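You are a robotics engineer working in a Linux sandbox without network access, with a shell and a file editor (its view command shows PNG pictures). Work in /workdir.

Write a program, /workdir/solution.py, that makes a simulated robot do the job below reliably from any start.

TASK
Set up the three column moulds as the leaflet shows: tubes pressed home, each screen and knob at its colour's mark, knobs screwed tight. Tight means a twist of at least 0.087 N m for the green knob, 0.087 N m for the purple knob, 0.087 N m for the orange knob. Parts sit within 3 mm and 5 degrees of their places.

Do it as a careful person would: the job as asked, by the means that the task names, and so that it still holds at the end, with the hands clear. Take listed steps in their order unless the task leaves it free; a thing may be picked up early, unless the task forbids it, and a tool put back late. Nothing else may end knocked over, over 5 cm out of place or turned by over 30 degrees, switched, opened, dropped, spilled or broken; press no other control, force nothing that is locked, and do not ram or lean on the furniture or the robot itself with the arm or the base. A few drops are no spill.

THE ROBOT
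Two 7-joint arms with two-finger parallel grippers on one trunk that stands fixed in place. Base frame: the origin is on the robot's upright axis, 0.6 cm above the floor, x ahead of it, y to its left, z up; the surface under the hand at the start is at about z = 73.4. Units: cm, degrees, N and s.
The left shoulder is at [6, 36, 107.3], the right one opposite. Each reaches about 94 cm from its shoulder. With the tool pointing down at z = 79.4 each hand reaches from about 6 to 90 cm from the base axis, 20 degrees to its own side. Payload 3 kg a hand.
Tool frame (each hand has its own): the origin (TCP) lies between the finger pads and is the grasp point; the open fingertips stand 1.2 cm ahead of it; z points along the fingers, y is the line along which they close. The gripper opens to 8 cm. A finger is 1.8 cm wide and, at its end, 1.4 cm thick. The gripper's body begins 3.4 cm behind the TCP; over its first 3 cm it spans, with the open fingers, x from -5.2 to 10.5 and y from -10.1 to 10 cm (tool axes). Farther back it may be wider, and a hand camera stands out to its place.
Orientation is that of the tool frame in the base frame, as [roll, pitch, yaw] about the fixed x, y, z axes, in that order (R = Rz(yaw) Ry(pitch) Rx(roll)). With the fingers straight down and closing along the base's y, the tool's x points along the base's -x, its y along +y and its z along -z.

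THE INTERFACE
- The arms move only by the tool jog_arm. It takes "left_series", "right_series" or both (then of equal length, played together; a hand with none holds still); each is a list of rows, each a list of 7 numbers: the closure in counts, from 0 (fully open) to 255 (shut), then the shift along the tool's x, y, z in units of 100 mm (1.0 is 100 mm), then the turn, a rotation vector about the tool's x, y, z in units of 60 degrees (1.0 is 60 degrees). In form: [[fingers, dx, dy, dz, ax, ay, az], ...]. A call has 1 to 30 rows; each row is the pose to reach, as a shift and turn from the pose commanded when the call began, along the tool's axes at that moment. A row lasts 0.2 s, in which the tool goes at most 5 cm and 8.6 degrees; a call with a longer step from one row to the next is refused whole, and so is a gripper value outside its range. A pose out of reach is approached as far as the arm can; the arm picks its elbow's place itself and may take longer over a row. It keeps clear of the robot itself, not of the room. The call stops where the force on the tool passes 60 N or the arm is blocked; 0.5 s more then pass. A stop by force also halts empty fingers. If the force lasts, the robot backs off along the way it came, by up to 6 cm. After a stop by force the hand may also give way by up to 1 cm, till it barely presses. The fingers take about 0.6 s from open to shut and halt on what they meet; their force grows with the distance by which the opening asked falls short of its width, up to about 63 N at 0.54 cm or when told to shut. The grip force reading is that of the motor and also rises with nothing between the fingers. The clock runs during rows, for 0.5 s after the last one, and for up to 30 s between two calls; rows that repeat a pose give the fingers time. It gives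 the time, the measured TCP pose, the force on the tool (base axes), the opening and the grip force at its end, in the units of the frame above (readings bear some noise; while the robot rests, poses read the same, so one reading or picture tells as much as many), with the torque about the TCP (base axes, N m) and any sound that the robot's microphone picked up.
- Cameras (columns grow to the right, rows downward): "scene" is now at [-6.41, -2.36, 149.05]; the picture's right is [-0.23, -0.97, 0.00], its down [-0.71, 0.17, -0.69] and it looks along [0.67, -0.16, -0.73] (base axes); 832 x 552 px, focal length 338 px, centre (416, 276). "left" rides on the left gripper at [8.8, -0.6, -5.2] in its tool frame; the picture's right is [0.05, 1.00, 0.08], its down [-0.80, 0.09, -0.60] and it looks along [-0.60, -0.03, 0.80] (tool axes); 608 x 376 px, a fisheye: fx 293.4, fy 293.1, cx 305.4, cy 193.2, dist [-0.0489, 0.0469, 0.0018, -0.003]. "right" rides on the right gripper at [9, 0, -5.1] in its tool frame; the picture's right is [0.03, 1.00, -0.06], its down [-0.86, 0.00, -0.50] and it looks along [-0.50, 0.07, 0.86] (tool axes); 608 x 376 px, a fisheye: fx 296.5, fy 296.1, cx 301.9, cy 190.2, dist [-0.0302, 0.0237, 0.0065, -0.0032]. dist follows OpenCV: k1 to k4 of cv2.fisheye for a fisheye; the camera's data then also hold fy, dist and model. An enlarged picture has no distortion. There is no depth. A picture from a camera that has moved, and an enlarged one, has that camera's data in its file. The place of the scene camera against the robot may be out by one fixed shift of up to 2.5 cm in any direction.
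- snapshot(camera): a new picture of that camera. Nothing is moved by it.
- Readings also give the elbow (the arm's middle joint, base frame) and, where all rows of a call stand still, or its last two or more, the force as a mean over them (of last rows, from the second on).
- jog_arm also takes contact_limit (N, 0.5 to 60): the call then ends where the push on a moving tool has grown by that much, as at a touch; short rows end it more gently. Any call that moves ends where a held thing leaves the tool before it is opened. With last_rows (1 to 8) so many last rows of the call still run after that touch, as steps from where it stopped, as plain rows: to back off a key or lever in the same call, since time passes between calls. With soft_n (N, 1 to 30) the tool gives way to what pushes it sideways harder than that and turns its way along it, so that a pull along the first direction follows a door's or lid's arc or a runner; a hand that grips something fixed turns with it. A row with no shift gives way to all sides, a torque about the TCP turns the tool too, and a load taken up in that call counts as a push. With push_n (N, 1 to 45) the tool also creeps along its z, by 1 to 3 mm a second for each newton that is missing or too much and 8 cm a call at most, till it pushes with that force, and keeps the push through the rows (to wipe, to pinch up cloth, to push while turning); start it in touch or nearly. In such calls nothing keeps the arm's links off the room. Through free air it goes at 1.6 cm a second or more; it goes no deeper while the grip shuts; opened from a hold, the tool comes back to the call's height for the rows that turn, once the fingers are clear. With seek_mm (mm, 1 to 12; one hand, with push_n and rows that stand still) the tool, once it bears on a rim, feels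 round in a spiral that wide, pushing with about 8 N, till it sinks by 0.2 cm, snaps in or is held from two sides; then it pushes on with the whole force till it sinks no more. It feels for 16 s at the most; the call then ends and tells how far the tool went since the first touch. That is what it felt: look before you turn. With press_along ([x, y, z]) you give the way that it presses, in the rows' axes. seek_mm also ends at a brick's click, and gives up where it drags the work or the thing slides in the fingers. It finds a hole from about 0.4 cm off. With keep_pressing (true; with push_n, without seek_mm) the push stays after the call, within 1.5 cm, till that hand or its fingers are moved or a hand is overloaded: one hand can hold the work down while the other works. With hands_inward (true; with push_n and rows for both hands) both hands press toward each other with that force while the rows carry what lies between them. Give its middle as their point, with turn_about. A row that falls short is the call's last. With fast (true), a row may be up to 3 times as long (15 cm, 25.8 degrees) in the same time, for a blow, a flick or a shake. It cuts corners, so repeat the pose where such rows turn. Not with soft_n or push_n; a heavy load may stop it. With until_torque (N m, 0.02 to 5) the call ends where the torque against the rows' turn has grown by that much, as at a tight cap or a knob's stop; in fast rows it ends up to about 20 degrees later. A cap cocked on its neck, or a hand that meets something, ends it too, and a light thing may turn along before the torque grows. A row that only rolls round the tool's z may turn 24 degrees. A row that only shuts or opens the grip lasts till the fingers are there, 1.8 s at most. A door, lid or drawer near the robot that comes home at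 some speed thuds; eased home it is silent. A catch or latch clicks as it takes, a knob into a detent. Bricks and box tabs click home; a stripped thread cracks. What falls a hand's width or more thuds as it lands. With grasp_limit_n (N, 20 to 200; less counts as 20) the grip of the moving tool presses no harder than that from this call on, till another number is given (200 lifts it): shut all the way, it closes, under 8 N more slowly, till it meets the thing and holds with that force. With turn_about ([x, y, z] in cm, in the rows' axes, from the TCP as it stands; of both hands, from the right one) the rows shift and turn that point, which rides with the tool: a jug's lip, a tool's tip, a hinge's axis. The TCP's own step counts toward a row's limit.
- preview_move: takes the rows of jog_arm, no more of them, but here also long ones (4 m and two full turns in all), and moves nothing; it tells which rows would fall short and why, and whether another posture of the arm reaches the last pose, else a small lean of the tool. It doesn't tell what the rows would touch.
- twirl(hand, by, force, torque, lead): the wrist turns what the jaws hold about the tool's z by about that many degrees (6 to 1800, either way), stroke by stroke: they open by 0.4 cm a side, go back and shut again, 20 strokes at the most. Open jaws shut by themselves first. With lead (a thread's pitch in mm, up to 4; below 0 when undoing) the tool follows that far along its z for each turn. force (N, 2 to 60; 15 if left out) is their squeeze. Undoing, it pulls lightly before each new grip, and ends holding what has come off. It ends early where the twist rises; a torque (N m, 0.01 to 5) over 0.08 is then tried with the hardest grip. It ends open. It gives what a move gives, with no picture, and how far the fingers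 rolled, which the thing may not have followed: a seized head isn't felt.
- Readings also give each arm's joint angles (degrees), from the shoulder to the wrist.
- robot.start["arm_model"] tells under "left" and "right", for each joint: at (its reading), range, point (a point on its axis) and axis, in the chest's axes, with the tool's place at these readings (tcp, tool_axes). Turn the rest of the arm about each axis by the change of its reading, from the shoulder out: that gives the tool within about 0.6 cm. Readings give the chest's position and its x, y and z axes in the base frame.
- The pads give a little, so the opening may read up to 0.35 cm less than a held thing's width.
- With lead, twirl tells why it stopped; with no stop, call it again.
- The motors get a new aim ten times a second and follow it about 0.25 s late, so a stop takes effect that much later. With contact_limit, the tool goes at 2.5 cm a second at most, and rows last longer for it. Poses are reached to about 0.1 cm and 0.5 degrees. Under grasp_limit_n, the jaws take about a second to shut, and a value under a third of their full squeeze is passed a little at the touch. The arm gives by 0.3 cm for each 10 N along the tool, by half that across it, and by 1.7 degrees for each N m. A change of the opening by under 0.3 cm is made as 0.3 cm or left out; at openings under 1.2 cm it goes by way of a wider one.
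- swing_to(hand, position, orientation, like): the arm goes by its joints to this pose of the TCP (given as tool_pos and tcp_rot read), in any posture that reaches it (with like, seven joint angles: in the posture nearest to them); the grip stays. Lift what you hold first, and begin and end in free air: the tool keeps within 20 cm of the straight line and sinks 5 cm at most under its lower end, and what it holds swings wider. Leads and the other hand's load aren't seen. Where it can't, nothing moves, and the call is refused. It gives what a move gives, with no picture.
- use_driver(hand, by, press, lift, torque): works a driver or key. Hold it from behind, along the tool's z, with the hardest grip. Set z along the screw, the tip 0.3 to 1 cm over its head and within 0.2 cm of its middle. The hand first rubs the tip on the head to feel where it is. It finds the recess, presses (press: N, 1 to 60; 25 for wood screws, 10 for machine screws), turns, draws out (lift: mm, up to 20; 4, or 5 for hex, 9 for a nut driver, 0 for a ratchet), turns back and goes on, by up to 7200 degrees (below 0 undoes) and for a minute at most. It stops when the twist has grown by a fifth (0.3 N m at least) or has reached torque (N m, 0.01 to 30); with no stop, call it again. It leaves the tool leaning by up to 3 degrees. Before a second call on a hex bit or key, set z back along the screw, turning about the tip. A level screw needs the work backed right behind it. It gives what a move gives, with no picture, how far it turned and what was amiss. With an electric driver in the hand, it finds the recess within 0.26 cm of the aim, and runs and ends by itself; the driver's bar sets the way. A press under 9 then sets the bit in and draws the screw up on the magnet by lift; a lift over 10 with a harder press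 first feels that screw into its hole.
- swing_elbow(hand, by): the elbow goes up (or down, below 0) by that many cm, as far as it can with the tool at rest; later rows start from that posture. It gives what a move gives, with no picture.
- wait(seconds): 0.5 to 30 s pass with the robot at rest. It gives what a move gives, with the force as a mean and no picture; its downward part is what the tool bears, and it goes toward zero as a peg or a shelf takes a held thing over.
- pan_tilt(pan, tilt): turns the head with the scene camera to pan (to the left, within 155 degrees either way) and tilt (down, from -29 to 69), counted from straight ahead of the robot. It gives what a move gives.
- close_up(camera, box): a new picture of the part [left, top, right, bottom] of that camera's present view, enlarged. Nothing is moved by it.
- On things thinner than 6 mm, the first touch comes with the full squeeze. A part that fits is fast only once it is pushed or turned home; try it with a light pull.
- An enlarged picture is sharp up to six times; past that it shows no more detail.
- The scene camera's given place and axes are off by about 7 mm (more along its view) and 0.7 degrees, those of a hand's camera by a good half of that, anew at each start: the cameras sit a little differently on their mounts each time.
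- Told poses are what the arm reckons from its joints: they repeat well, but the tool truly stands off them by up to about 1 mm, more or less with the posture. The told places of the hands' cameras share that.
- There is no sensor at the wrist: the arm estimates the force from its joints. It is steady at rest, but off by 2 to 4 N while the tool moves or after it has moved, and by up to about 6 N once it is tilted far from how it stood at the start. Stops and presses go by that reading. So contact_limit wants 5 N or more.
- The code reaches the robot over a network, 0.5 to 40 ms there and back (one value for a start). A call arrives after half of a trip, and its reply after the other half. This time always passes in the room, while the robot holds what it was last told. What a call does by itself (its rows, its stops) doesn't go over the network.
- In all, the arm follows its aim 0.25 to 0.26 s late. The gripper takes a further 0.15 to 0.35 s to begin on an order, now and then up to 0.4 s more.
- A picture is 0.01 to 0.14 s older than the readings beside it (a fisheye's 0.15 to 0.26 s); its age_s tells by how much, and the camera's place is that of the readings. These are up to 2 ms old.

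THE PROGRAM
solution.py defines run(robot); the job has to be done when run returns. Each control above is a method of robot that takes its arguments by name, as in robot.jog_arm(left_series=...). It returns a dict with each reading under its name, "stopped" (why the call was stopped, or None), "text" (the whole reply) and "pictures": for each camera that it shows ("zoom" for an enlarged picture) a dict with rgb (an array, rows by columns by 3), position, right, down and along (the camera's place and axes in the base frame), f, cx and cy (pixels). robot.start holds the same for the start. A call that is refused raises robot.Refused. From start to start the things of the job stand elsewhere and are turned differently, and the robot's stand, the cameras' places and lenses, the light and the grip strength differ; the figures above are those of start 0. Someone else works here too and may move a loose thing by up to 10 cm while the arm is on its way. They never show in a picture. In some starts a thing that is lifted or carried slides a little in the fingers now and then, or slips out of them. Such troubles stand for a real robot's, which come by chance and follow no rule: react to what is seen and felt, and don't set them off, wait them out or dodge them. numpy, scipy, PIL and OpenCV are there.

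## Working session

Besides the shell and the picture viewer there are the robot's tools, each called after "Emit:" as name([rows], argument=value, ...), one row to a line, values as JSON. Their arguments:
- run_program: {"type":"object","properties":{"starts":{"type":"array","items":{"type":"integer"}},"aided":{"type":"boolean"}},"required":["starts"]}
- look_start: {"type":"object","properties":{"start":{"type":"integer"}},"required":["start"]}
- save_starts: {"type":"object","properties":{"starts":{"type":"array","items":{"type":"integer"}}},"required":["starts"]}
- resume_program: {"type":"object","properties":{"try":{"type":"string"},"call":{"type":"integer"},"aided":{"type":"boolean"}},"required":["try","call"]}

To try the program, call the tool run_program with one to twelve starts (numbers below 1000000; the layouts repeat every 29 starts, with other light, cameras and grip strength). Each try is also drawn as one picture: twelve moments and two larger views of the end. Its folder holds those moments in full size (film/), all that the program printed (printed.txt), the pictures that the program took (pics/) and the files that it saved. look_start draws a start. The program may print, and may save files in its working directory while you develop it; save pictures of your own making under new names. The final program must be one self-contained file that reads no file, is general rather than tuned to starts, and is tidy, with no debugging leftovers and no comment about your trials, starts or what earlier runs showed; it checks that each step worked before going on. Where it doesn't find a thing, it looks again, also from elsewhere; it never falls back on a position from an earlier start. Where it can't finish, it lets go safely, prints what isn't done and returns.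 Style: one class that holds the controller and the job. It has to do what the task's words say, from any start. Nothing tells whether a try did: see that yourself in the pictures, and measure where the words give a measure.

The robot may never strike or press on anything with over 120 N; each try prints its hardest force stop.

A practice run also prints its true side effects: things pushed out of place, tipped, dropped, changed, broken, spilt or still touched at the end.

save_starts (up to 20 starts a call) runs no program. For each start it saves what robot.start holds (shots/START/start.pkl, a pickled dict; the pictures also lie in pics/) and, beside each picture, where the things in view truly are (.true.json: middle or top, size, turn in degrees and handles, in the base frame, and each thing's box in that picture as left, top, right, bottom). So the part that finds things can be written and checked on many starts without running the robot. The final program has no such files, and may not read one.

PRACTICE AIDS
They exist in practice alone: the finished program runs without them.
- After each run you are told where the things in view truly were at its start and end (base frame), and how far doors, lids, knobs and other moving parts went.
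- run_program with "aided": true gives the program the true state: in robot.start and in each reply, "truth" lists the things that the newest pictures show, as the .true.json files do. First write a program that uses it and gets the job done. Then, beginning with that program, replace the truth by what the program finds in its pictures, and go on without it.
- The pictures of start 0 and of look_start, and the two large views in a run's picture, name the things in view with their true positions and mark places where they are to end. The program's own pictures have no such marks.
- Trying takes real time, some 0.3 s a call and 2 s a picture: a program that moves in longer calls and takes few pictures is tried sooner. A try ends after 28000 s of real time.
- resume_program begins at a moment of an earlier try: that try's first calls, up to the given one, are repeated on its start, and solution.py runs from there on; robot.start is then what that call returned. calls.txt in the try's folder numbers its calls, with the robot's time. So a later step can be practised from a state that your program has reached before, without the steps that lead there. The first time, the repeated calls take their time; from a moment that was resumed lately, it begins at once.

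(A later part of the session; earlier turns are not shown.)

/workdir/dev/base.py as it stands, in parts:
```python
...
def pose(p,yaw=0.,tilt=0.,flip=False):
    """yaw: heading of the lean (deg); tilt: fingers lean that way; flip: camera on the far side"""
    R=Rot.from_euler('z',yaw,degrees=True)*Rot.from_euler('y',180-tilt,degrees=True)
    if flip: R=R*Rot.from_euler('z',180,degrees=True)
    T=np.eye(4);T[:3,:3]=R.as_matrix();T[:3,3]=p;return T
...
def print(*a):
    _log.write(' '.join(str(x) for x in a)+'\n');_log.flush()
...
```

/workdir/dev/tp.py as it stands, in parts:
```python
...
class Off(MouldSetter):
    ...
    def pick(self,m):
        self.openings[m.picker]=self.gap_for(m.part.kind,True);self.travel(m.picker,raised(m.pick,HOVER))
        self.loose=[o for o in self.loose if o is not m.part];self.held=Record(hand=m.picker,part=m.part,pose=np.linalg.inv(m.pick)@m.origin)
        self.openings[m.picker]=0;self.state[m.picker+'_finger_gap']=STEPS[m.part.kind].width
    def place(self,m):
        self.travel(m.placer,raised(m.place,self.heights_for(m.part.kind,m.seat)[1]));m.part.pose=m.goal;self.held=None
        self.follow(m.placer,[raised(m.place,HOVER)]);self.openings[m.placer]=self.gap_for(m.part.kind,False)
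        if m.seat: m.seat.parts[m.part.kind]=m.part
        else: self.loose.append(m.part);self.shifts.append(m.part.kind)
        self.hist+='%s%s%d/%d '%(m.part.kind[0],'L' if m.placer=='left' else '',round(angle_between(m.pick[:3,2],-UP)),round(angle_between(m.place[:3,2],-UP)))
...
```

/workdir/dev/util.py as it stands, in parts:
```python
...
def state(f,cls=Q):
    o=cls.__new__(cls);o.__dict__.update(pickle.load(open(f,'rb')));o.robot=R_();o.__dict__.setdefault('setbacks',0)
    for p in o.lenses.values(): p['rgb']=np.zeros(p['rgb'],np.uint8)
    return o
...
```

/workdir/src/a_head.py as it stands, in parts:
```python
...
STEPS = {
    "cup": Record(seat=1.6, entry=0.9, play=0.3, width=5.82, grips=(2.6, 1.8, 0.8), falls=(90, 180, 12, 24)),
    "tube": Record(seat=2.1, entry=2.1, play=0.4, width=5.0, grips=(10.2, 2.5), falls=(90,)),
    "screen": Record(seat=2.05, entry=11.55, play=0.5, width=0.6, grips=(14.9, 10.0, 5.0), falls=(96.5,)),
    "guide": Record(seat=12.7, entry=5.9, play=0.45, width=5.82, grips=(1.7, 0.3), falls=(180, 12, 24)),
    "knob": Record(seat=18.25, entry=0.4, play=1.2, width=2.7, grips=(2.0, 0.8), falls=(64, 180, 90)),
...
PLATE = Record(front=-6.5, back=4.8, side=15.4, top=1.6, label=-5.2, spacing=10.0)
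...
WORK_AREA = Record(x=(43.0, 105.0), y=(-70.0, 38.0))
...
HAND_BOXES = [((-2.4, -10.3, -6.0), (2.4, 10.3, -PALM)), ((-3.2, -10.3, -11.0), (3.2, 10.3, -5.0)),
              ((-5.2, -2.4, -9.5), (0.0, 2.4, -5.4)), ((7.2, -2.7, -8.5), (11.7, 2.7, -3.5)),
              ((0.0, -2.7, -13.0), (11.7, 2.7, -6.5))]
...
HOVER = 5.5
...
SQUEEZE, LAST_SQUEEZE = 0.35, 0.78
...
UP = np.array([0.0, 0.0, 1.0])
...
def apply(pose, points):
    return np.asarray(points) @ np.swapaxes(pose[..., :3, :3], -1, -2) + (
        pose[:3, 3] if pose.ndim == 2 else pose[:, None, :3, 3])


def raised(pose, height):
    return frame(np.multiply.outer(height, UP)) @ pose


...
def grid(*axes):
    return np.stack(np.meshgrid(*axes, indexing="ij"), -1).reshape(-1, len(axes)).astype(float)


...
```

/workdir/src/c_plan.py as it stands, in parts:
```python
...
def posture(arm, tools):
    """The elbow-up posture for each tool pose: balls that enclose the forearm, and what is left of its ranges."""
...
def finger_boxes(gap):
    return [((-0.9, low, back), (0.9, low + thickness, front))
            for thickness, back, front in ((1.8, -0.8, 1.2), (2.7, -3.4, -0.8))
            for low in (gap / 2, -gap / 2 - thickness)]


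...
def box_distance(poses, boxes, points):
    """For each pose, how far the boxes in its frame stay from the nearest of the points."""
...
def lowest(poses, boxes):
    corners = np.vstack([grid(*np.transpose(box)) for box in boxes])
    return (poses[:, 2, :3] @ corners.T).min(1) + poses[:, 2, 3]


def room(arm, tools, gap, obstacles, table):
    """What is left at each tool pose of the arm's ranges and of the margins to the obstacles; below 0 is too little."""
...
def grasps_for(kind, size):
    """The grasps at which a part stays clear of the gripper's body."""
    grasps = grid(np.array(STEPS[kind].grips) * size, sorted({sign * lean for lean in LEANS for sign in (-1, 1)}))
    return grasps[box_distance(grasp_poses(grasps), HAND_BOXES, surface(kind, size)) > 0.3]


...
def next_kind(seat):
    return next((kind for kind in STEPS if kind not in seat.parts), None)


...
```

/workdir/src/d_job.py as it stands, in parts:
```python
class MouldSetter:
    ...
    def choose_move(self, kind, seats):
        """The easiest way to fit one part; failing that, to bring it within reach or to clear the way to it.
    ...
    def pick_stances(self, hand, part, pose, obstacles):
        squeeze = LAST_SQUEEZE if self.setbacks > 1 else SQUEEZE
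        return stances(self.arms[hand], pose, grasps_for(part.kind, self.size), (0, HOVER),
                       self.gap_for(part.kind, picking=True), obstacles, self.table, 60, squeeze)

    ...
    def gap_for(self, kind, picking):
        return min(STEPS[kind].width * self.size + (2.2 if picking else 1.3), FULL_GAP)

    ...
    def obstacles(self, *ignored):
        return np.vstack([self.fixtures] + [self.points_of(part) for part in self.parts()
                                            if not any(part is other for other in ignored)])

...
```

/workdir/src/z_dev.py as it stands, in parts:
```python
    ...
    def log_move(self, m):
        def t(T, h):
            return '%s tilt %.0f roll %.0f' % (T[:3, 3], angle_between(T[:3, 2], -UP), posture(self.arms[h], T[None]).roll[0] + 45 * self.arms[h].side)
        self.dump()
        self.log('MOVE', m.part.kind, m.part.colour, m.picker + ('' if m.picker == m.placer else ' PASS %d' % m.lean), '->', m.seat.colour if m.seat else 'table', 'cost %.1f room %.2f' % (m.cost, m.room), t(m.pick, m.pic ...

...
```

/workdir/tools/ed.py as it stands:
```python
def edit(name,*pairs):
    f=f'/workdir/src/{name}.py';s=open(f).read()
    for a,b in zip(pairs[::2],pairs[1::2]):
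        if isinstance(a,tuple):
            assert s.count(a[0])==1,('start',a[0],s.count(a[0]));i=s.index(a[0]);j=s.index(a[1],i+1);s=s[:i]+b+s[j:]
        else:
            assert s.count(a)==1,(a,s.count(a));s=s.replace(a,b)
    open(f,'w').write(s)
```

```bash
cd /workdir && cat > /tmp/t48.py <<'E'
import sys;sys.path.insert(0,'/workdir/dev')
from util import *
from tp import Off
import warnings;warnings.filterwarnings('ignore')
for grips in [(2.6,1.8,0.8),(2.6,1.8,0.8,2.95)]:
    S.STEPS['cup'].grips=grips
    o=state('/workdir/runs/028_start48/state_0161.pkl',Off);o.rows=0;o.shifts=[];o.hist='';o.setbacks=2;o.chance=np.random.default_rng(0)
    print([(p.kind,p.pose[:3,3]) for p in o.loose if p.kind=='cup'])
    try:
        m=o.choose_move('cup',[s for s in o.seats if next_kind(s)=='cup']);o.log_move(m);print(m.lean, (np.linalg.inv(m.origin)@m.pick)[:3,3])
        o.pick(m);o.place(m);print('ok')
    except Exception as e: print('FAIL',e)
E
python3 /tmp/t48.py
```

```text
[('cup', array([89.23, -1.12, 73.94]))]
FAIL there is no clear way to take a cup
[('cup', array([89.23, -1.12, 73.94]))]
FAIL there is no clear way to take a cup
```

```bash
cd /workdir && cat > /tmp/t48.py <<'E'
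import sys;sys.path.insert(0,'/workdir/dev')
from util import *
from tp import Off
import warnings;warnings.filterwarnings('ignore')
S.LAST_SQUEEZE=3
S.STEPS['cup'].grips=(2.6,1.8,0.8,2.95)
o=state('/workdir/runs/028_start48/state_0161.pkl',Off);o.rows=0;o.shifts=[];o.hist='';o.setbacks=2;o.chance=np.random.default_rng(0)
p=[p for p in o.loose if p.kind=='cup'][0]
g=grasps_for('cup',o.size)
for h,arm in o.arms.items():
    obs=o.obstacles(*o.loose)
    st=o.pick_stances(h,p,p.pose,obs)
    idx=np.argsort(-st.room.ravel())[:5]
    for i in idx:
        a,b=np.unravel_index(i,st.room.shape);T=st.tools[a,b][None];gap=o.gap_for('cup',True)
        out=[]
        for r in (0,HOVER):
            t=raised(T,r);ps=posture(arm,t)
            out+=[ps.slack[0],ps.stretch[0],cKDTree(obs).query(ps.balls[0])[0].min()-7,*[box_distance(t,[bx],obs)[0]-1 for bx in HAND_BOXES],2*(box_distance(t,finger_boxes(gap),obs)[0]-.4),lowest(t,HAND_BOXES)[0]-o.table-.7]
        print(h,g[a],b*7.5,round(st.room[a,b],2),np.array(out))
E
python3 /tmp/t48.py
```

```text
right [  2.77 -40.  ] 165.0 -0.8 [-0.8   0.1   2.31 -0.33 -0.48  0.21  1.42  2.21  3.02  2.85  0.91  1.41  7.52  3.21  3.42  2.98  2.06  3.37  8.53  8.35]
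right [  2.77 -45.  ] 165.0 -0.93 [-0.3   0.2   1.67 -0.53 -0.93  0.05  2.06  1.99  3.02  2.2   1.13  1.63  6.83  3.36  2.95  2.21  2.75  4.58  6.96  7.7 ]
right [  2.44 -40.  ] 172.5 -0.98 [-0.31  0.19  1.58  0.08 -0.72 -0.98  1.06  2.48  3.3   2.52  1.07  1.57  6.93  3.62  3.22  2.47  2.    3.3   6.84  8.02]
right [  2.77 -45.  ] 172.5 -0.98 [-0.27  0.23  1.18  0.12 -0.68 -0.98  1.86  2.52  3.84  2.2   1.21  1.71  6.52  3.66  3.21  2.54  2.61  3.98  5.31  7.7 ]
right [  2.77 -40.  ] 172.5 -0.98 [-0.25  0.25  1.89  0.32 -0.48 -0.98  1.29  2.72  3.78  2.85  1.1   1.6   7.26  3.53  3.45  2.7   1.91  3.39  6.36  8.35]
left [  2.77 -45.  ] 187.5 -0.97 [-0.71  0.11  4.31 -0.97 -0.91  1.58  2.55  3.21 -0.16  2.2   1.09  1.59  8.62  2.82  2.98  4.08  3.54  5.32  5.24  7.7 ]
left [  2.77 -45.  ] 172.5 -1.02 [-0.71  0.11  6.05 -1.02  0.4   2.94  2.2   3.24 -0.99  2.2   0.01  1.59  9.98  2.63  3.98  4.64  3.21  4.4   4.63  7.7 ]
left [  2.77 -45.  ] 180.0 -1.08 [-0.35  0.15  5.21 -1.08 -0.57  2.13  2.07  3.15 -1.07  2.2   1.15  1.65  9.28  2.59  3.32  3.97  3.12  4.78  4.84  7.7 ]
left [  2.44 -45.  ] 180.0 -1.54 [-1.32  0.05  5.   -1.32 -0.8   2.13  2.21  2.92 -1.54  1.87  1.08  1.58  9.01  2.36  3.09  3.73  2.89  4.59  4.37  7.37]
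left [  2.77 -56.  ] 195.0 -1.7 [-0.95  0.09  2.39 -1.7  -1.4   0.31  4.73  2.32  0.13  0.77  0.29  1.69  6.71  2.04  2.44  2.62  6.25  4.85  7.18  6.27]
```

```bash
cd /workdir && cat tools/resume.py; cat /tmp/x_cup.py /tmp/x_kind.py; python3 - <<'E'
import sys;sys.path.insert(0,'/workdir/tools')
from ed import edit
edit('a_head','SQUEEZE, LAST_SQUEEZE = 0.35, 0.78','SQUEEZE, LAST_SQUEEZE = 0.35, 1.0')
edit('d_job',
'''        tiles = grid(*(np.linspace(*limits, 2 * count + 1)[1::2] for limits, count in ((WORK_AREA.x, 2), (WORK_AREA.y, 4))))
        half = (tiles[-1] - tiles[0]) / (2, 6) + 0.5
        tiles = np.c_[tiles, np.full(len(tiles), self.table)]
''','''        tiles = grid(np.linspace(*WORK_AREA.x, 5)[1::2], np.linspace(*WORK_AREA.y, 9)[1::2], [self.table])
        half = (tiles[-1] - tiles[0])[:2] / (2, 6) + 0.5
''',
'''        return spots + np.outer((x > PLATE.front) & (x < PLATE.back) & (abs(y) < PLATE.side), PLATE.top * self.size * UP)
''','''        on_plate = (x > PLATE.front) & (x < PLATE.back) & (abs(y) < PLATE.side)
        return spots + np.outer(on_plate, PLATE.top * self.size * UP)
''',
'''        plate = apply(self.plate, grid(np.linspace(PLATE.front, PLATE.back, 8), np.linspace(-PLATE.side, PLATE.side, 21),
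                                       [PLATE.top]))
''','''        across, along = np.linspace(PLATE.front, PLATE.back, 8), np.linspace(-PLATE.side, PLATE.side, 21)
        plate = apply(self.plate, grid(across, along, [PLATE.top]))
''')
E
python3 build.py final; python3 build.py
```

```text
"""resume.py state.pkl [extra.py]: dev build that starts from a dumped state"""
import sys,base64,zlib,subprocess
subprocess.run(['python3','/workdir/build.py'])
s=open('/workdir/solution.py').read()
s=s[:s.index('def run(robot)')]
extra=open(sys.argv[2]).read() if len(sys.argv)>2 else 'Job = MouldSetter\n'
s+=extra+'''
def run(robot):
    import pickle,zlib,base64
    o=Job(robot);d=pickle.loads(zlib.decompress(base64.b64decode(%r)))
    for p in d['lenses'].values(): p['rgb']=np.zeros(p['rgb'],np.uint8)
    o.setbacks=0;o.__dict__.update(d)
    survey=o.survey
    def once(): o.survey=survey
    o.find_seats=lambda:None;o.survey=once
    o.call('wait',seconds=0.5)
    o.run()
''' % base64.b64encode(zlib.compress(open(sys.argv[1],'rb').read())).decode()
s=s.replace("o=Job(robot);","o=Job.__new__(Job);o.robot=robot;")
open('/workdir/solution.py','w').write(s)
class Job(MouldSetter):
    def do_step(self, kind):
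        if kind == 'cup':
            if self.dropped: self.recover(); self.survey()
            super().do_step(kind)
class Job(MouldSetter):
    def tighten(self, seat):
        seat.tight = True
    def do_step(self, kind):
        if kind == 'cup': self.recover(); self.survey()
        super().do_step(kind)
1544 lines
1614 lines
```

```bash
cd /workdir && python3 tools/resume.py runs/028_start48/state_0161.pkl /tmp/x_cup.py
```

```text
1614 lines
```

Emit:
resume_program(try="028_start48", call=161)

```text
start 48: the program ran to its end; ended at 266 s after 41 calls; force stops 0; side effects: none; picture: runs/032_start48/film.png
truly, at the start (base frame, cm): end cup middle [75.8, 7.5, 75.2], turned -85.0 degrees; green screen middle [71.7, -52.8, 81.7], turned -79.0 degrees; centring guide middle [64.8, 2.9, 74.9], turned -113.0 degrees; end cup middle [67.9, -30.8, 75.2], turned -106.0 degrees; purple screen middle [56.9, -50.3, 81.7], turned -125.0 degrees; centring guide middle [67.8, -42.4, 74.9], turned -105.0 degrees; end cup middle [84.3, 7.3, 75.2], turned -84.0 degrees; orange screen middle [90.5, -42.5, 81.7], turned -105.0 degrees; centring guide middle [81.7, -39.0, 74.9], turned -114.0 degrees; clear tube middle [60.3, 16.2, 79.4], turned -75.0 degrees; green knob middle [61.3, -27.3, 75.1], turned -104.0 degrees; clear tube middle [72.8, 16.2, 79.4], turned -108.0 degrees; purple knob middle [56.0, -20.9, 75.1], turned -78.0 degrees; clear tube middle [79.0, 22.2, 79.4], turned -122.0 degrees; orange knob middle [64.1, -21.1, 75.1], turned -60.0 degrees
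truly, at the end (base frame, cm): end cup middle [80.9, -8.6, 76.7], turned -119.0 degrees; green screen middle [71.7, -52.8, 81.7], turned -79.0 degrees; centring guide middle [64.8, 2.9, 74.9], turned -113.0 degrees; end cup middle [80.8, -18.0, 76.7], turned -109.0 degrees; purple screen middle [56.9, -50.3, 81.7], turned -125.0 degrees; centring guide middle [67.8, -42.4, 74.9], turned -105.0 degrees; end cup middle [89.2, -1.1, 75.2], turned -87.0 degrees; orange screen middle [90.5, -42.5, 81.7], turned -105.0 degrees; centring guide middle [81.7, -39.0, 74.9], turned -114.0 degrees; clear tube middle [60.3, 16.2, 79.4], turned -75.0 degrees; green knob middle [61.3, -27.3, 75.1], turned -104.0 degrees; clear tube middle [72.8, 16.2, 79.4], turned -108.0 degrees; purple knob middle [56.0, -20.9, 75.1], turned -78.0 degrees; clear tube middle [79.0, 22.2, 79.4], turned -122.0 degrees; orange knob middle [64.1, -21.1, 75.1], turned -60.0 degrees
Looking again: there is no clear way to take a cup.
Looking again: there is no clear way to take a cup.
Looking again: there is no clear way to take a cup.
Not done: the green mould lacks its tube, screen, guide, knob.
Not done: the purple mould lacks its tube, screen, guide, knob.
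Not done: the orange mould lacks its cup, tube, screen, guide, knob.
```

```bash
cd /workdir && grep "SURVEY" runs/032_start48/log.txt | grep -o "cup [^;]*"; cat > /tmp/t48b.py <<'E'
import sys;sys.path.insert(0,'/workdir/dev')
from util import *
from tp import Off
import warnings;warnings.filterwarnings('ignore')
o=state('/workdir/runs/028_start48/state_0161.pkl',Off);o.rows=0;o.shifts=[];o.hist='';o.setbacks=2;o.chance=np.random.default_rng(0)
try:
    m=o.choose_move('cup',[s for s in o.seats if next_kind(s)=='cup']);o.log_move(m);print(m.lean, (np.linalg.inv(m.origin)@m.pick)[:3,3])
    o.pick(m);o.place(m);print('ok')
except Exception as e: print('FAIL',e)
E
python3 /tmp/t48b.py
```

```text
cup [89.4 -1.1] 0.87
cup [89.4 -1.1] 0.87
cup [89.4 -1.1] 0.85
cup [89.4 -1.1] 0.87
MOVE cup None right -> table cost 46.4 room -0.99 [87.97 -1.47 76.38] tilt 45 roll -164 => [65.65 -7.72 76.39] tilt 45 roll -61
-45.0 [-1.27 -0.34  2.44]
ok
```

```bash
cd /workdir && python3 build.py && cp -r src bak/src_033
```

```text
1614 lines
```

Emit:
run_program(starts=[58,60,63,65,66,68,71,72,74,75,76,77])

```text
start 58: the program ran to its end; ended at 1397 s after 923 calls; force stops 0; side effects: none; picture: runs/033_start58/film.png
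truly, at the start (base frame, cm): end cup middle [60.7, 7.4, 74.7], turned -93.0 degrees; green screen middle [82.7, -47.1, 81.7], turned -81.0 degrees; centring guide middle [55.0, -34.5, 74.4], turned -122.0 degrees; end cup middle [69.0, 7.1, 74.7], turned -121.0 degrees; purple screen middle [57.8, -50.9, 81.7], turned -63.0 degrees; centring guide middle [74.8, -43.3, 74.4], turned -104.0 degrees; end cup middle [83.1, 4.2, 74.7], turned -95.0 degrees; orange screen middle [71.9, -55.9, 81.7], turned -124.0 degrees; centring guide middle [93.2, -41.0, 74.4], turned -120.0 degrees; clear tube middle [56.0, 17.3, 79.2], turned -91.0 degrees; green knob middle [62.0, -19.5, 74.7], turned -64.0 degrees; clear tube middle [64.1, 16.5, 79.2], turned -109.0 degrees; purple knob middle [65.8, -15.6, 74.7], turned -111.0 degrees; clear tube middle [80.0, 12.9, 79.2], turned -91.0 degrees; orange knob middle [66.7, -31.7, 74.7], turned -75.0 degrees; cross divider middle [66.9, 58.9, 75.9], turned -91.0 degrees
truly, at the end (base frame, cm): end cup middle [78.1, -27.4, 76.3], turned -163.0 degrees; green screen middle [78.3, -7.3, 83.8], turned -149.0 degrees; centring guide middle [78.3, -7.3, 87.2], turned 156.0 degrees; end cup middle [78.4, -7.3, 76.3], turned -168.0 degrees; purple screen middle [78.3, -17.3, 83.8], turned -157.0 degrees; centring guide middle [78.1, -27.4, 87.2], turned -101.0 degrees; end cup middle [78.4, -17.3, 76.3], turned -137.0 degrees; orange screen middle [78.0, -27.4, 83.8], turned 159.0 degrees; centring guide middle [78.3, -17.3, 87.2], turned 105.0 degrees; clear tube middle [78.1, -27.4, 81.3], turned -150.0 degrees; green knob middle [78.3, -7.3, 92.4], turned 110.0 degrees; clear tube middle [78.4, -7.3, 81.3], turned 134.0 degrees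; purple knob middle [78.3, -17.3, 92.4], turned 35.0 degrees; clear tube middle [78.4, -17.3, 81.3], turned -171.0 degrees; orange knob middle [78.0, -27.4, 92.4], turned 91.0 degrees
Looking again: the cup slipped out of the fingers.
The orange knob is tight, with a twist of about 0.16 N m.
The purple knob is tight, with a twist of about 0.16 N m.
The green knob is tight, with a twist of about 0.24 N m.
All three moulds are set up.

start 60: the program ran to its end; ended at 1285 s after 846 calls; force stops 0; side effects: none; picture: runs/033_start60/film.png
truly, at the start (base frame, cm): end cup middle [62.5, -38.8, 74.4], turned -107.0 degrees; green screen middle [60.3, -58.3, 81.4], turned -121.0 degrees; centring guide middle [58.7, -49.1, 74.1], turned -136.0 degrees; end cup middle [66.8, -8.0, 74.4], turned -95.0 degrees; purple screen middle [90.2, -43.5, 81.4], turned -116.0 degrees; centring guide middle [60.5, 5.1, 74.1], turned -107.0 degrees; end cup middle [79.8, 4.4, 74.4], turned -79.0 degrees; orange screen middle [71.8, -51.4, 81.4], turned -98.0 degrees; centring guide middle [80.6, -45.6, 74.1], turned -95.0 degrees; clear tube middle [62.4, 13.6, 78.9], turned -95.0 degrees; green knob middle [56.8, -27.7, 74.3], turned -134.0 degrees; clear tube middle [72.5, 10.1, 78.9], turned -99.0 degrees; purple knob middle [56.8, -21.2, 74.3], turned -84.0 degrees; clear tube middle [83.4, 12.0, 78.9], turned -84.0 degrees; orange knob middle [65.7, -29.8, 74.3], turned -110.0 degrees
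truly, at the end (base frame, cm): end cup middle [79.4, -21.9, 76.0], turned -104.0 degrees; green screen middle [80.2, -11.7, 83.5], turned -107.0 degrees; centring guide middle [79.4, -21.9, 86.9], turned -126.0 degrees; end cup middle [80.1, -11.8, 76.0], turned -112.0 degrees; purple screen middle [79.4, -21.8, 83.5], turned -103.0 degrees; centring guide middle [80.2, -11.7, 86.9], turned -146.0 degrees; end cup middle [78.7, -32.0, 76.0], turned 124.0 degrees; orange screen middle [78.7, -32.0, 83.5], turned -109.0 degrees; centring guide middle [78.7, -32.0, 86.9], turned -48.0 degrees; clear tube middle [80.1, -11.8, 81.0], turned -101.0 degrees; green knob middle [80.2, -11.7, 92.1], turned 10.0 degrees; clear tube middle [78.7, -32.0, 81.0], turned -141.0 degrees; purple knob middle [79.4, -21.8, 92.1], turned 40.0 degrees; clear tube middle [79.4, -21.9, 81.0], turned -104.0 degrees; orange knob middle [78.7, -32.0, 92.1], turned 22.0 degrees
The orange knob is tight, with a twist of about 0.20 N m.
The purple knob is tight, with a twist of about 0.16 N m.
The green knob is tight, with a twist of about 0.20 N m.
All three moulds are set up.

start 63: the program ran to its end; ended at 1488 s after 952 calls; force stops 0; side effects: none; picture: runs/033_start63/film.png
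truly, at the start (base frame, cm): end cup middle [76.1, -33.1, 75.8], turned -76.0 degrees; green screen middle [62.4, -43.6, 83.0], turned -77.0 degrees; centring guide middle [64.0, -32.1, 75.5], turned -80.0 degrees; end cup middle [71.9, 13.2, 75.8], turned -118.0 degrees; purple screen middle [91.9, -37.1, 83.0], turned -45.0 degrees; centring guide middle [80.6, 14.9, 75.5], turned -110.0 degrees; end cup middle [60.8, 8.7, 75.8], turned -80.0 degrees; orange screen middle [71.1, -43.7, 83.0], turned -59.0 degrees; centring guide middle [82.4, -39.4, 75.5], turned -85.0 degrees; clear tube middle [56.3, 22.3, 80.4], turned -65.0 degrees; green knob middle [70.5, -6.3, 75.7], turned -102.0 degrees; clear tube middle [65.0, 23.7, 80.4], turned -62.0 degrees; purple knob middle [69.4, -21.9, 75.7], turned -113.0 degrees; clear tube middle [75.0, 24.0, 80.4], turned -105.0 degrees; orange knob middle [70.0, 1.1, 75.7], turned -107.0 degrees
truly, at the end (base frame, cm): end cup middle [80.0, -20.3, 77.5], turned 47.0 degrees; green screen middle [78.8, 0.5, 85.2], turned -162.0 degrees; centring guide middle [79.3, -10.0, 88.7], turned 164.0 degrees; end cup middle [78.7, 0.4, 77.5], turned -42.0 degrees; purple screen middle [79.3, -9.9, 85.2], turned -148.0 degrees; centring guide middle [78.7, 0.4, 88.7], turned 57.0 degrees; end cup middle [79.3, -10.0, 77.5], turned 116.0 degrees; orange screen middle [80.0, -20.2, 85.2], turned 139.0 degrees; centring guide middle [80.0, -20.3, 88.7], turned 51.0 degrees; clear tube middle [79.3, -10.0, 82.6], turned 141.0 degrees; green knob middle [78.8, 0.5, 94.1], turned 90.0 degrees; clear tube middle [80.0, -20.3, 82.6], turned 11.0 degrees; purple knob middle [79.3, -9.9, 94.1], turned 42.0 degrees; clear tube middle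 [78.7, 0.4, 82.6], turned 56.0 degrees; orange knob middle [80.0, -20.2, 94.1], turned 46.0 degrees; cross divider middle [61.2, 64.9, 76.9], turned -86.0 degrees
The orange knob is tight, with a twist of about 0.28 N m.
The purple knob is tight, with a twist of about 0.19 N m.
The green knob is tight, with a twist of about 0.19 N m.
All three moulds are set up.

start 65: the program ran to its end; ended at 1321 s after 874 calls; force stops 0; side effects: none; picture: runs/033_start65/film.png
truly, at the start (base frame, cm): end cup middle [59.1, -6.7, 75.6], turned -139.0 degrees; green screen middle [76.7, 6.9, 82.4], turned -108.0 degrees; centring guide middle [55.4, -42.7, 75.3], turned -109.0 degrees; end cup middle [71.0, -7.2, 75.6], turned -86.0 degrees; purple screen middle [61.1, 12.2, 82.4], turned -98.0 degrees; centring guide middle [86.0, -39.3, 75.3], turned -94.0 degrees; end cup middle [64.4, -47.8, 75.6], turned -63.0 degrees; orange screen middle [86.9, -48.4, 82.4], turned -67.0 degrees; centring guide middle [58.2, -17.7, 75.3], turned -98.0 degrees; clear tube middle [50.4, -57.7, 80.0], turned -82.0 degrees; green knob middle [56.1, -33.5, 75.5], turned -87.0 degrees; clear tube middle [68.2, -58.7, 80.0], turned -90.0 degrees; purple knob middle [82.8, -5.8, 75.5], turned -125.0 degrees; clear tube middle [86.0, 2.9, 80.0], turned -108.0 degrees; orange knob middle [62.0, -31.7, 75.5], turned -49.0 degrees; leaflet middle [101.9, -15.6, 86.8], turned -90.0 degrees
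truly, at the end (base frame, cm): end cup middle [74.7, -35.9, 77.1], turned 166.0 degrees; green screen middle [77.0, -16.2, 84.5], turned 18.0 degrees; centring guide middle [76.0, -26.1, 87.8], turned -156.0 degrees; end cup middle [77.1, -16.2, 77.1], turned -150.0 degrees; purple screen middle [76.0, -26.0, 84.5], turned 2.0 degrees; centring guide middle [74.6, -35.9, 87.8], turned 75.0 degrees; end cup middle [76.0, -26.0, 77.1], turned -27.0 degrees; orange screen middle [74.6, -35.9, 84.5], turned 76.0 degrees; centring guide middle [77.0, -16.2, 87.8], turned -158.0 degrees; clear tube middle [77.1, -16.2, 82.1], turned -90.0 degrees; green knob middle [77.0, -16.2, 92.9], turned 63.0 degrees; clear tube middle [74.7, -35.9, 82.1], turned -134.0 degrees; purple knob middle [76.0, -26.0, 92.9], turned 13.0 degrees; clear tube middle [76.0, -26.0, 82.1], turned -178.0 degrees; orange knob middle [74.6, -35.9, 92.9], turned 87.0 degrees
Looking again: the guide is not where it was seen.
The green knob is tight, with a twist of about 0.29 N m.
The purple knob is tight, with a twist of about 0.35 N m.
The orange knob is tight, with a twist of about 0.34 N m.
All three moulds are set up.

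start 66: the program ran to its end; ended at 1669 s after 1093 calls; force stops 0; side effects: none; picture: runs/033_start66/film.png
truly, at the start (base frame, cm): end cup middle [59.8, -29.2, 75.9], turned -72.0 degrees; green screen middle [80.2, -47.5, 82.9], turned -56.0 degrees; centring guide middle [63.0, 4.6, 75.6], turned -76.0 degrees; end cup middle [70.7, 14.4, 75.9], turned -118.0 degrees; purple screen middle [62.1, -44.7, 82.9], turned -72.0 degrees; centring guide middle [73.3, -33.7, 75.6], turned -117.0 degrees; end cup middle [91.0, -28.7, 75.9], turned -43.0 degrees; orange screen middle [96.8, -35.4, 82.9], turned -118.0 degrees; centring guide middle [79.3, 13.5, 75.6], turned -102.0 degrees; clear tube middle [57.6, 19.4, 80.4], turned -99.0 degrees; green knob middle [67.8, -16.4, 75.8], turned -82.0 degrees; clear tube middle [65.0, 25.1, 80.4], turned -96.0 degrees; purple knob middle [68.9, -5.9, 75.8], turned -97.0 degrees; clear tube middle [83.0, 23.8, 80.4], turned -120.0 degrees; orange knob middle [65.1, -8.8, 75.8], turned -66.0 degrees
truly, at the end (base frame, cm): end cup middle [82.0, -22.2, 77.5], turned 76.0 degrees; green screen middle [81.0, -1.8, 85.0], turned 105.0 degrees; centring guide middle [81.5, -12.0, 88.4], turned 144.0 degrees; end cup middle [81.0, -1.9, 77.5], turned 26.0 degrees; purple screen middle [81.5, -11.9, 85.0], turned 44.0 degrees; centring guide middle [81.9, -22.1, 88.4], turned 49.0 degrees; end cup middle [81.5, -12.0, 77.5], turned 77.0 degrees; orange screen middle [81.9, -22.1, 85.0], turned 61.0 degrees; centring guide middle [81.0, -1.9, 88.4], turned 66.0 degrees; clear tube middle [82.0, -22.2, 82.5], turned 4.0 degrees; green knob middle [81.0, -1.8, 93.6], turned 110.0 degrees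; clear tube middle [81.0, -1.9, 82.5], turned 88.0 degrees; purple knob middle [81.5, -11.9, 93.6], turned 56.0 degrees; clear tube middle [81.5, -12.0, 82.5], turned 92.0 degrees; orange knob middle [81.9, -22.1, 93.6], turned 63.0 degrees; cross divider middle [64.4, 63.1, 77.1], turned -87.0 degrees
Looking again: the cup is not where it was seen.
Looking again: the screen is not where it was seen.
The orange knob is tight, with a twist of about 0.20 N m.
The purple knob is tight, with a twist of about 0.19 N m.
The green knob is tight, with a twist of about 0.14 N m.
All three moulds are set up.

start 68: the program ran to its end; ended at 1476 s after 933 calls; force stops 0; side effects: none; picture: runs/033_start68/film.png
truly, at the start (base frame, cm): end cup middle [72.6, -41.0, 75.3], turned -115.0 degrees; green screen middle [79.1, -45.5, 82.4], turned -102.0 degrees; centring guide middle [82.0, 11.5, 75.0], turned -101.0 degrees; end cup middle [73.0, 4.6, 75.3], turned -86.0 degrees; purple screen middle [70.4, -54.7, 82.4], turned -56.0 degrees; centring guide middle [65.4, -1.0, 75.0], turned -85.0 degrees; end cup middle [63.4, -38.0, 75.3], turned -93.0 degrees; orange screen middle [60.7, -48.5, 82.4], turned -72.0 degrees; centring guide middle [94.7, -38.2, 75.0], turned -47.0 degrees; clear tube middle [60.3, 18.9, 79.9], turned -116.0 degrees; green knob middle [60.0, -21.9, 75.3], turned -113.0 degrees; clear tube middle [71.2, 12.8, 79.9], turned -108.0 degrees; purple knob middle [72.3, -26.4, 75.3], turned -121.0 degrees; clear tube middle [90.7, 16.3, 79.9], turned -81.0 degrees; orange knob middle [66.7, -30.7, 75.3], turned -77.0 degrees
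truly, at the end (base frame, cm): end cup middle [81.4, -16.1, 77.0], turned 15.0 degrees; green screen middle [81.2, -5.7, 84.6], turned 116.0 degrees; centring guide middle [81.2, -5.7, 88.0], turned 159.0 degrees; end cup middle [81.2, -5.8, 77.0], turned 173.0 degrees; purple screen middle [81.5, -16.1, 84.6], turned 167.0 degrees; centring guide middle [81.8, -26.3, 88.0], turned -37.0 degrees; end cup middle [81.8, -26.3, 77.0], turned -7.0 degrees; orange screen middle [81.8, -26.3, 84.6], turned 135.0 degrees; centring guide middle [81.5, -16.1, 88.0], turned 3.0 degrees; clear tube middle [81.8, -26.3, 82.0], turned -58.0 degrees; green knob middle [81.2, -5.7, 93.2], turned 40.0 degrees; clear tube middle [81.2, -5.8, 82.0], turned -158.0 degrees; purple knob middle [81.5, -16.1, 93.2], turned 41.0 degrees; clear tube middle [81.4, -16.1, 82.0], turned -23.0 degrees; orange knob middle [81.8, -26.3, 93.2], turned 62.0 degrees
Looking again: the cup is not where it was seen.
The orange knob is tight, with a twist of about 0.30 N m.
The green knob is tight, with a twist of about 0.24 N m.
The purple knob is tight, with a twist of about 0.20 N m.
All three moulds are set up.

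start 71: the program ran to its end; ended at 1282 s after 853 calls; force stops 0; side effects: none; picture: runs/033_start71/film.png
truly, at the start (base frame, cm): end cup middle [87.5, -5.7, 75.3], turned -86.0 degrees; green screen middle [68.9, -55.9, 82.0], turned -77.0 degrees; centring guide middle [56.8, -38.9, 75.0], turned -112.0 degrees; end cup middle [60.6, -21.7, 75.3], turned -113.0 degrees; purple screen middle [88.7, -63.1, 82.0], turned -87.0 degrees; centring guide middle [76.8, -48.4, 75.0], turned -125.0 degrees; end cup middle [64.8, -47.3, 75.3], turned -121.0 degrees; orange screen middle [61.2, -61.0, 82.0], turned -106.0 degrees; centring guide middle [60.7, -8.4, 75.0], turned -90.0 degrees; clear tube middle [63.6, 12.9, 79.6], turned -105.0 degrees; green knob middle [65.5, -28.8, 75.2], turned -89.0 degrees; clear tube middle [72.1, 10.1, 79.6], turned -61.0 degrees; purple knob middle [70.6, -5.4, 75.2], turned -94.0 degrees; clear tube middle [90.2, 4.9, 79.6], turned -57.0 degrees; orange knob middle [58.1, -31.1, 75.2], turned -103.0 degrees
truly, at the end (base frame, cm): end cup middle [76.1, -26.3, 76.8], turned 56.0 degrees; green screen middle [77.2, -16.6, 84.0], turned 125.0 degrees; centring guide middle [76.1, -26.3, 87.3], turned -152.0 degrees; end cup middle [75.1, -36.0, 76.8], turned -128.0 degrees; purple screen middle [76.1, -26.3, 84.0], turned 130.0 degrees; centring guide middle [75.0, -35.9, 87.3], turned -90.0 degrees; end cup middle [77.2, -16.7, 76.8], turned -100.0 degrees; orange screen middle [75.0, -35.9, 84.0], turned 83.0 degrees; centring guide middle [77.3, -16.7, 87.3], turned -139.0 degrees; clear tube middle [75.1, -36.0, 81.6], turned 180.0 degrees; green knob middle [77.2, -16.6, 92.2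], turned 111.0 degrees; clear tube middle [77.2, -16.7, 81.6], turned -117.0 degrees; purple knob middle [76.1, -26.3, 92.2], turned 43.0 degrees; clear tube middle [76.1, -26.3, 81.6], turned -152.0 degrees; orange knob middle [75.0, -35.9, 92.2], turned 66.0 degrees
The orange knob is tight, with a twist of about 0.30 N m.
The green knob is tight, with a twist of about 0.27 N m.
The purple knob is tight, with a twist of about 0.30 N m.
All three moulds are set up.

start 72: the program ran to its end; ended at 1563 s after 1038 calls; force stops 0; side effects: none; picture: runs/033_start72/film.png
truly, at the start (base frame, cm): end cup middle [61.8, 1.6, 75.2], turned -64.0 degrees; green screen middle [76.7, -50.1, 81.8], turned -92.0 degrees; centring guide middle [87.2, -31.6, 74.9], turned -106.0 degrees; end cup middle [78.0, -36.6, 75.2], turned -75.0 degrees; purple screen middle [96.2, -34.5, 81.8], turned -89.0 degrees; centring guide middle [68.7, 5.3, 74.9], turned -66.0 degrees; end cup middle [67.0, -37.7, 75.2], turned -87.0 degrees; orange screen middle [64.8, -49.8, 81.8], turned -120.0 degrees; centring guide middle [80.4, 7.9, 74.9], turned -84.0 degrees; clear tube middle [56.0, 18.8, 79.4], turned -76.0 degrees; green knob middle [64.4, -4.5, 75.2], turned -93.0 degrees; clear tube middle [72.4, 19.5, 79.4], turned -116.0 degrees; purple knob middle [69.9, -28.0, 75.2], turned -55.0 degrees; clear tube middle [94.0, 19.6, 79.4], turned -71.0 degrees; orange knob middle [68.4, -10.5, 75.2], turned -55.0 degrees
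truly, at the end (base frame, cm): end cup middle [81.1, -12.6, 76.7], turned 24.0 degrees; green screen middle [80.6, -3.1, 83.7], turned 98.0 degrees; centring guide middle [80.6, -3.1, 86.9], turned 129.0 degrees; end cup middle [81.6, -21.9, 76.7], turned -20.0 degrees; purple screen middle [81.1, -12.5, 83.7], turned 37.0 degrees; centring guide middle [81.6, -21.9, 86.9], turned -13.0 degrees; end cup middle [80.6, -3.2, 76.7], turned -118.0 degrees; orange screen middle [81.6, -21.8, 83.7], turned -56.0 degrees; centring guide middle [81.1, -12.5, 86.9], turned 9.0 degrees; clear tube middle [81.6, -21.9, 81.4], turned -82.0 degrees; green knob middle [80.6, -3.1, 91.7], turned 177.0 degrees; clear tube middle [80.6, -3.2, 81.4], turned -162.0 degrees; purple knob middle [81.1, -12.5, 91.7], turned 132.0 degrees; clear tube middle [81.1, -12.6, 81.4], turned -2.0 degrees; orange knob middle [81.6, -21.8, 91.7], turned 133.0 degrees; cross divider middle [64.4, 62.6, 76.4], turned -87.0 degrees
The orange knob is tight, with a twist of about 0.16 N m.
The purple knob is tight, with a twist of about 0.18 N m.
Looking again: the knob is not where it was seen.
The green knob is tight, with a twist of about 0.23 N m.
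All three moulds are set up.

start 74: the program ran to its end; ended at 1486 s after 962 calls; force stops 0; side effects: none; picture: runs/033_start74/film.png
truly, at the start (base frame, cm): end cup middle [61.3, 7.7, 74.3], turned -80.0 degrees; green screen middle [80.7, -50.3, 81.3], turned -82.0 degrees; centring guide middle [69.4, 9.7, 74.0], turned -92.0 degrees; end cup middle [68.6, -29.6, 74.3], turned -101.0 degrees; purple screen middle [61.4, -50.6, 81.3], turned -102.0 degrees; centring guide middle [86.0, 15.1, 74.0], turned -110.0 degrees; end cup middle [61.7, -40.8, 74.3], turned -74.0 degrees; orange screen middle [77.4, -43.4, 81.3], turned -53.0 degrees; centring guide middle [77.6, -35.3, 74.0], turned -92.0 degrees; clear tube middle [57.8, 19.3, 78.8], turned -101.0 degrees; green knob middle [59.3, -14.0, 74.3], turned -101.0 degrees; clear tube middle [69.3, 19.8, 78.8], turned -73.0 degrees; purple knob middle [60.6, -8.8, 74.3], turned -86.0 degrees; clear tube middle [87.4, 24.8, 78.8], turned -76.0 degrees; orange knob middle [67.0, -18.3, 74.3], turned -98.0 degrees
truly, at the end (base frame, cm): end cup middle [80.3, -23.0, 75.9], turned -147.0 degrees; green screen middle [79.0, -2.7, 83.5], turned 61.0 degrees; centring guide middle [79.8, -13.0, 86.8], turned 178.0 degrees; end cup middle [79.7, -13.0, 75.9], turned -154.0 degrees; purple screen middle [79.8, -13.0, 83.5], turned 17.0 degrees; centring guide middle [79.0, -2.7, 86.8], turned 94.0 degrees; end cup middle [79.0, -2.8, 75.9], turned -32.0 degrees; orange screen middle [80.4, -23.0, 83.5], turned 68.0 degrees; centring guide middle [80.4, -23.0, 86.8], turned -128.0 degrees; clear tube middle [79.7, -13.0, 80.9], turned 167.0 degrees; green knob middle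 [79.0, -2.7, 92.0], turned 54.0 degrees; clear tube middle [80.3, -23.0, 80.9], turned -132.0 degrees; purple knob middle [79.8, -13.0, 92.0], turned 46.0 degrees; clear tube middle [79.0, -2.8, 80.9], turned -42.0 degrees; orange knob middle [80.4, -23.0, 92.0], turned 34.0 degrees; cross divider middle [61.2, 62.0, 75.6], turned -86.0 degrees
Looking again: the fingers met something on the way to the cup.
Looking again: the tube slipped out of the fingers.
The purple knob is tight, with a twist of about 0.25 N m.
The orange knob is tight, with a twist of about 0.21 N m.
The green knob is tight, with a twist of about 0.22 N m.
All three moulds are set up.

start 75: the program ran to its end; ended at 1399 s after 903 calls; force stops 0; side effects: none; picture: runs/033_start75/film.png
truly, at the start (base frame, cm): end cup middle [59.7, 2.2, 75.2], turned -62.0 degrees; green screen middle [73.7, -50.8, 82.4], turned -50.0 degrees; centring guide middle [60.0, -31.3, 74.9], turned -67.0 degrees; end cup middle [71.5, 8.3, 75.2], turned -96.0 degrees; purple screen middle [79.9, -49.8, 82.4], turned -113.0 degrees; centring guide middle [64.1, -41.6, 74.9], turned -89.0 degrees; end cup middle [85.2, 3.8, 75.2], turned -114.0 degrees; orange screen middle [62.8, -52.6, 82.4], turned -39.0 degrees; centring guide middle [78.8, -39.2, 74.9], turned -83.0 degrees; clear tube middle [60.5, 20.8, 79.8], turned -86.0 degrees; green knob middle [55.8, -20.3, 75.2], turned -99.0 degrees; clear tube middle [68.9, 19.7, 79.8], turned -56.0 degrees; purple knob middle [65.1, -8.7, 75.2], turned -73.0 degrees; clear tube middle [92.8, 20.2, 79.8], turned -120.0 degrees; orange knob middle [64.5, -18.6, 75.2], turned -111.0 degrees; cross divider middle [65.1, 60.5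, 76.4], turned -89.0 degrees
truly, at the end (base frame, cm): end cup middle [79.2, -15.2, 76.9], turned -68.0 degrees; green screen middle [79.1, -4.8, 84.5], turned -122.0 degrees; centring guide middle [79.1, -4.9, 88.0], turned -55.0 degrees; end cup middle [79.1, -5.0, 76.9], turned -139.0 degrees; purple screen middle [79.2, -15.2, 84.5], turned 125.0 degrees; centring guide middle [79.2, -15.2, 88.0], turned -80.0 degrees; end cup middle [79.4, -25.5, 76.9], turned 43.0 degrees; orange screen middle [79.4, -25.4, 84.5], turned -134.0 degrees; centring guide middle [79.4, -25.4, 88.0], turned -113.0 degrees; clear tube middle [79.2, -15.2, 81.9], turned -103.0 degrees; green knob middle [79.1, -4.8, 93.2], turned 63.0 degrees; clear tube middle [79.4, -25.5, 81.9], turned -113.0 degrees; purple knob middle [79.2, -15.2, 93.2], turned 89.0 degrees; clear tube middle [79.1, -5.0, 81.9], turned -168.0 degrees; orange knob middle [79.4, -25.4, 93.2], turned 31.0 degrees; cross divider middle [65.1, 60.5, 76.4], turned -89.0 degrees
Looking again: the guide is not where it was seen.
The orange knob is tight, with a twist of about 0.15 N m.
The purple knob is tight, with a twist of about 0.18 N m.
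The green knob is tight, with a twist of about 0.24 N m.
All three moulds are set up.

start 76: the program ran to its end; ended at 1416 s after 929 calls; force stops 0; side effects: none; picture: runs/033_start76/film.png
truly, at the start (base frame, cm): end cup middle [63.9, -1.6, 74.6], turned -90.0 degrees; green screen middle [79.7, -50.3, 81.8], turned -113.0 degrees; centring guide middle [76.1, 6.6, 74.3], turned -134.0 degrees; end cup middle [64.8, 10.7, 74.6], turned -68.0 degrees; purple screen middle [56.8, -48.9, 81.8], turned -53.0 degrees; centring guide middle [77.5, -38.1, 74.3], turned -79.0 degrees; end cup middle [62.2, -33.3, 74.6], turned -117.0 degrees; orange screen middle [94.0, -49.9, 81.8], turned -78.0 degrees; centring guide middle [90.2, -34.0, 74.3], turned -114.0 degrees; clear tube middle [60.4, 20.5, 79.2], turned -122.0 degrees; green knob middle [58.3, -13.0, 74.5], turned -59.0 degrees; clear tube middle [73.1, 17.0, 79.2], turned -89.0 degrees; purple knob middle [68.5, -11.8, 74.5], turned -111.0 degrees; clear tube middle [83.0, 19.5, 79.2], turned -76.0 degrees; orange knob middle [66.2, -23.5, 74.5], turned -64.0 degrees
truly, at the end (base frame, cm): end cup middle [79.8, -15.6, 76.2], turned -124.0 degrees; green screen middle [79.7, -5.0, 84.0], turned -67.0 degrees; centring guide middle [79.6, -5.0, 87.5], turned 165.0 degrees; end cup middle [79.7, -5.1, 76.2], turned -133.0 degrees; purple screen middle [79.9, -15.5, 84.0], turned -48.0 degrees; centring guide middle [79.8, -25.8, 87.5], turned -122.0 degrees; end cup middle [79.9, -25.9, 76.2], turned -138.0 degrees; orange screen middle [79.8, -25.8, 84.0], turned -78.0 degrees; centring guide middle [79.9, -15.5, 87.5], turned 86.0 degrees; clear tube middle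 [79.8, -15.6, 81.4], turned -161.0 degrees; green knob middle [79.7, -5.0, 92.8], turned 114.0 degrees; clear tube middle [79.9, -25.9, 81.4], turned -145.0 degrees; purple knob middle [79.9, -15.5, 92.8], turned 36.0 degrees; clear tube middle [79.7, -5.1, 81.4], turned -127.0 degrees; orange knob middle [79.8, -25.8, 92.8], turned 70.0 degrees
The orange knob is tight, with a twist of about 0.19 N m.
The purple knob is tight, with a twist of about 0.27 N m.
The green knob is tight, with a twist of about 0.18 N m.
All three moulds are set up.

start 77: the program ran to its end; ended at 1466 s after 986 calls; force stops 0; side effects: none; picture: runs/033_start77/film.png
truly, at the start (base frame, cm): end cup middle [75.8, 7.5, 75.2], turned -85.0 degrees; green screen middle [71.7, -52.8, 81.7], turned -79.0 degrees; centring guide middle [64.8, 2.9, 74.9], turned -113.0 degrees; end cup middle [67.9, -30.8, 75.2], turned -106.0 degrees; purple screen middle [56.8, -50.3, 81.7], turned -125.0 degrees; centring guide middle [67.8, -42.4, 74.9], turned -105.0 degrees; end cup middle [84.3, 7.3, 75.2], turned -84.0 degrees; orange screen middle [90.5, -42.5, 81.7], turned -105.0 degrees; centring guide middle [81.6, -39.0, 74.9], turned -114.0 degrees; clear tube middle [60.3, 16.1, 79.4], turned -75.0 degrees; green knob middle [61.3, -27.3, 75.1], turned -104.0 degrees; clear tube middle [72.8, 16.2, 79.4], turned -108.0 degrees; purple knob middle [56.0, -20.9, 75.1], turned -78.0 degrees; clear tube middle [79.0, 22.2, 79.4], turned -122.0 degrees; orange knob middle [64.1, -21.2, 75.1], turned -60.0 degrees
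truly, at the end (base frame, cm): end cup middle [80.6, -27.3, 76.7], turned 162.0 degrees; green screen middle [81.0, -8.4, 83.7], turned 21.0 degrees; centring guide middle [80.7, -17.8, 86.9], turned 58.0 degrees; end cup middle [80.7, -17.9, 76.7], turned 85.0 degrees; purple screen middle [80.8, -17.8, 83.7], turned -13.0 degrees; centring guide middle [80.7, -27.2, 86.9], turned -148.0 degrees; end cup middle [80.9, -8.5, 76.7], turned -140.0 degrees; orange screen middle [80.7, -27.2, 83.7], turned -52.0 degrees; centring guide middle [81.0, -8.4, 86.9], turned -144.0 degrees; clear tube middle [80.7, -17.9, 81.4], turned 80.0 degrees; green knob middle [81.0, -8.4, 91.7], turned 86.0 degrees; clear tube middle [80.6, -27.3, 81.4], turned 156.0 degrees; purple knob middle [80.8, -17.8, 91.7], turned 103.0 degrees; clear tube middle [80.9, -8.5, 81.4], turned -158.0 degrees; orange knob middle [80.7, -27.2, 91.7], turned 68.0 degrees
The purple knob is tight, with a twist of about 0.13 N m.
The orange knob is tight, with a twist of about 0.15 N m.
Looking again: the knob is not where it was seen.
The green knob is tight, with a twist of about 0.20 N m.
All three moulds are set up.
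```

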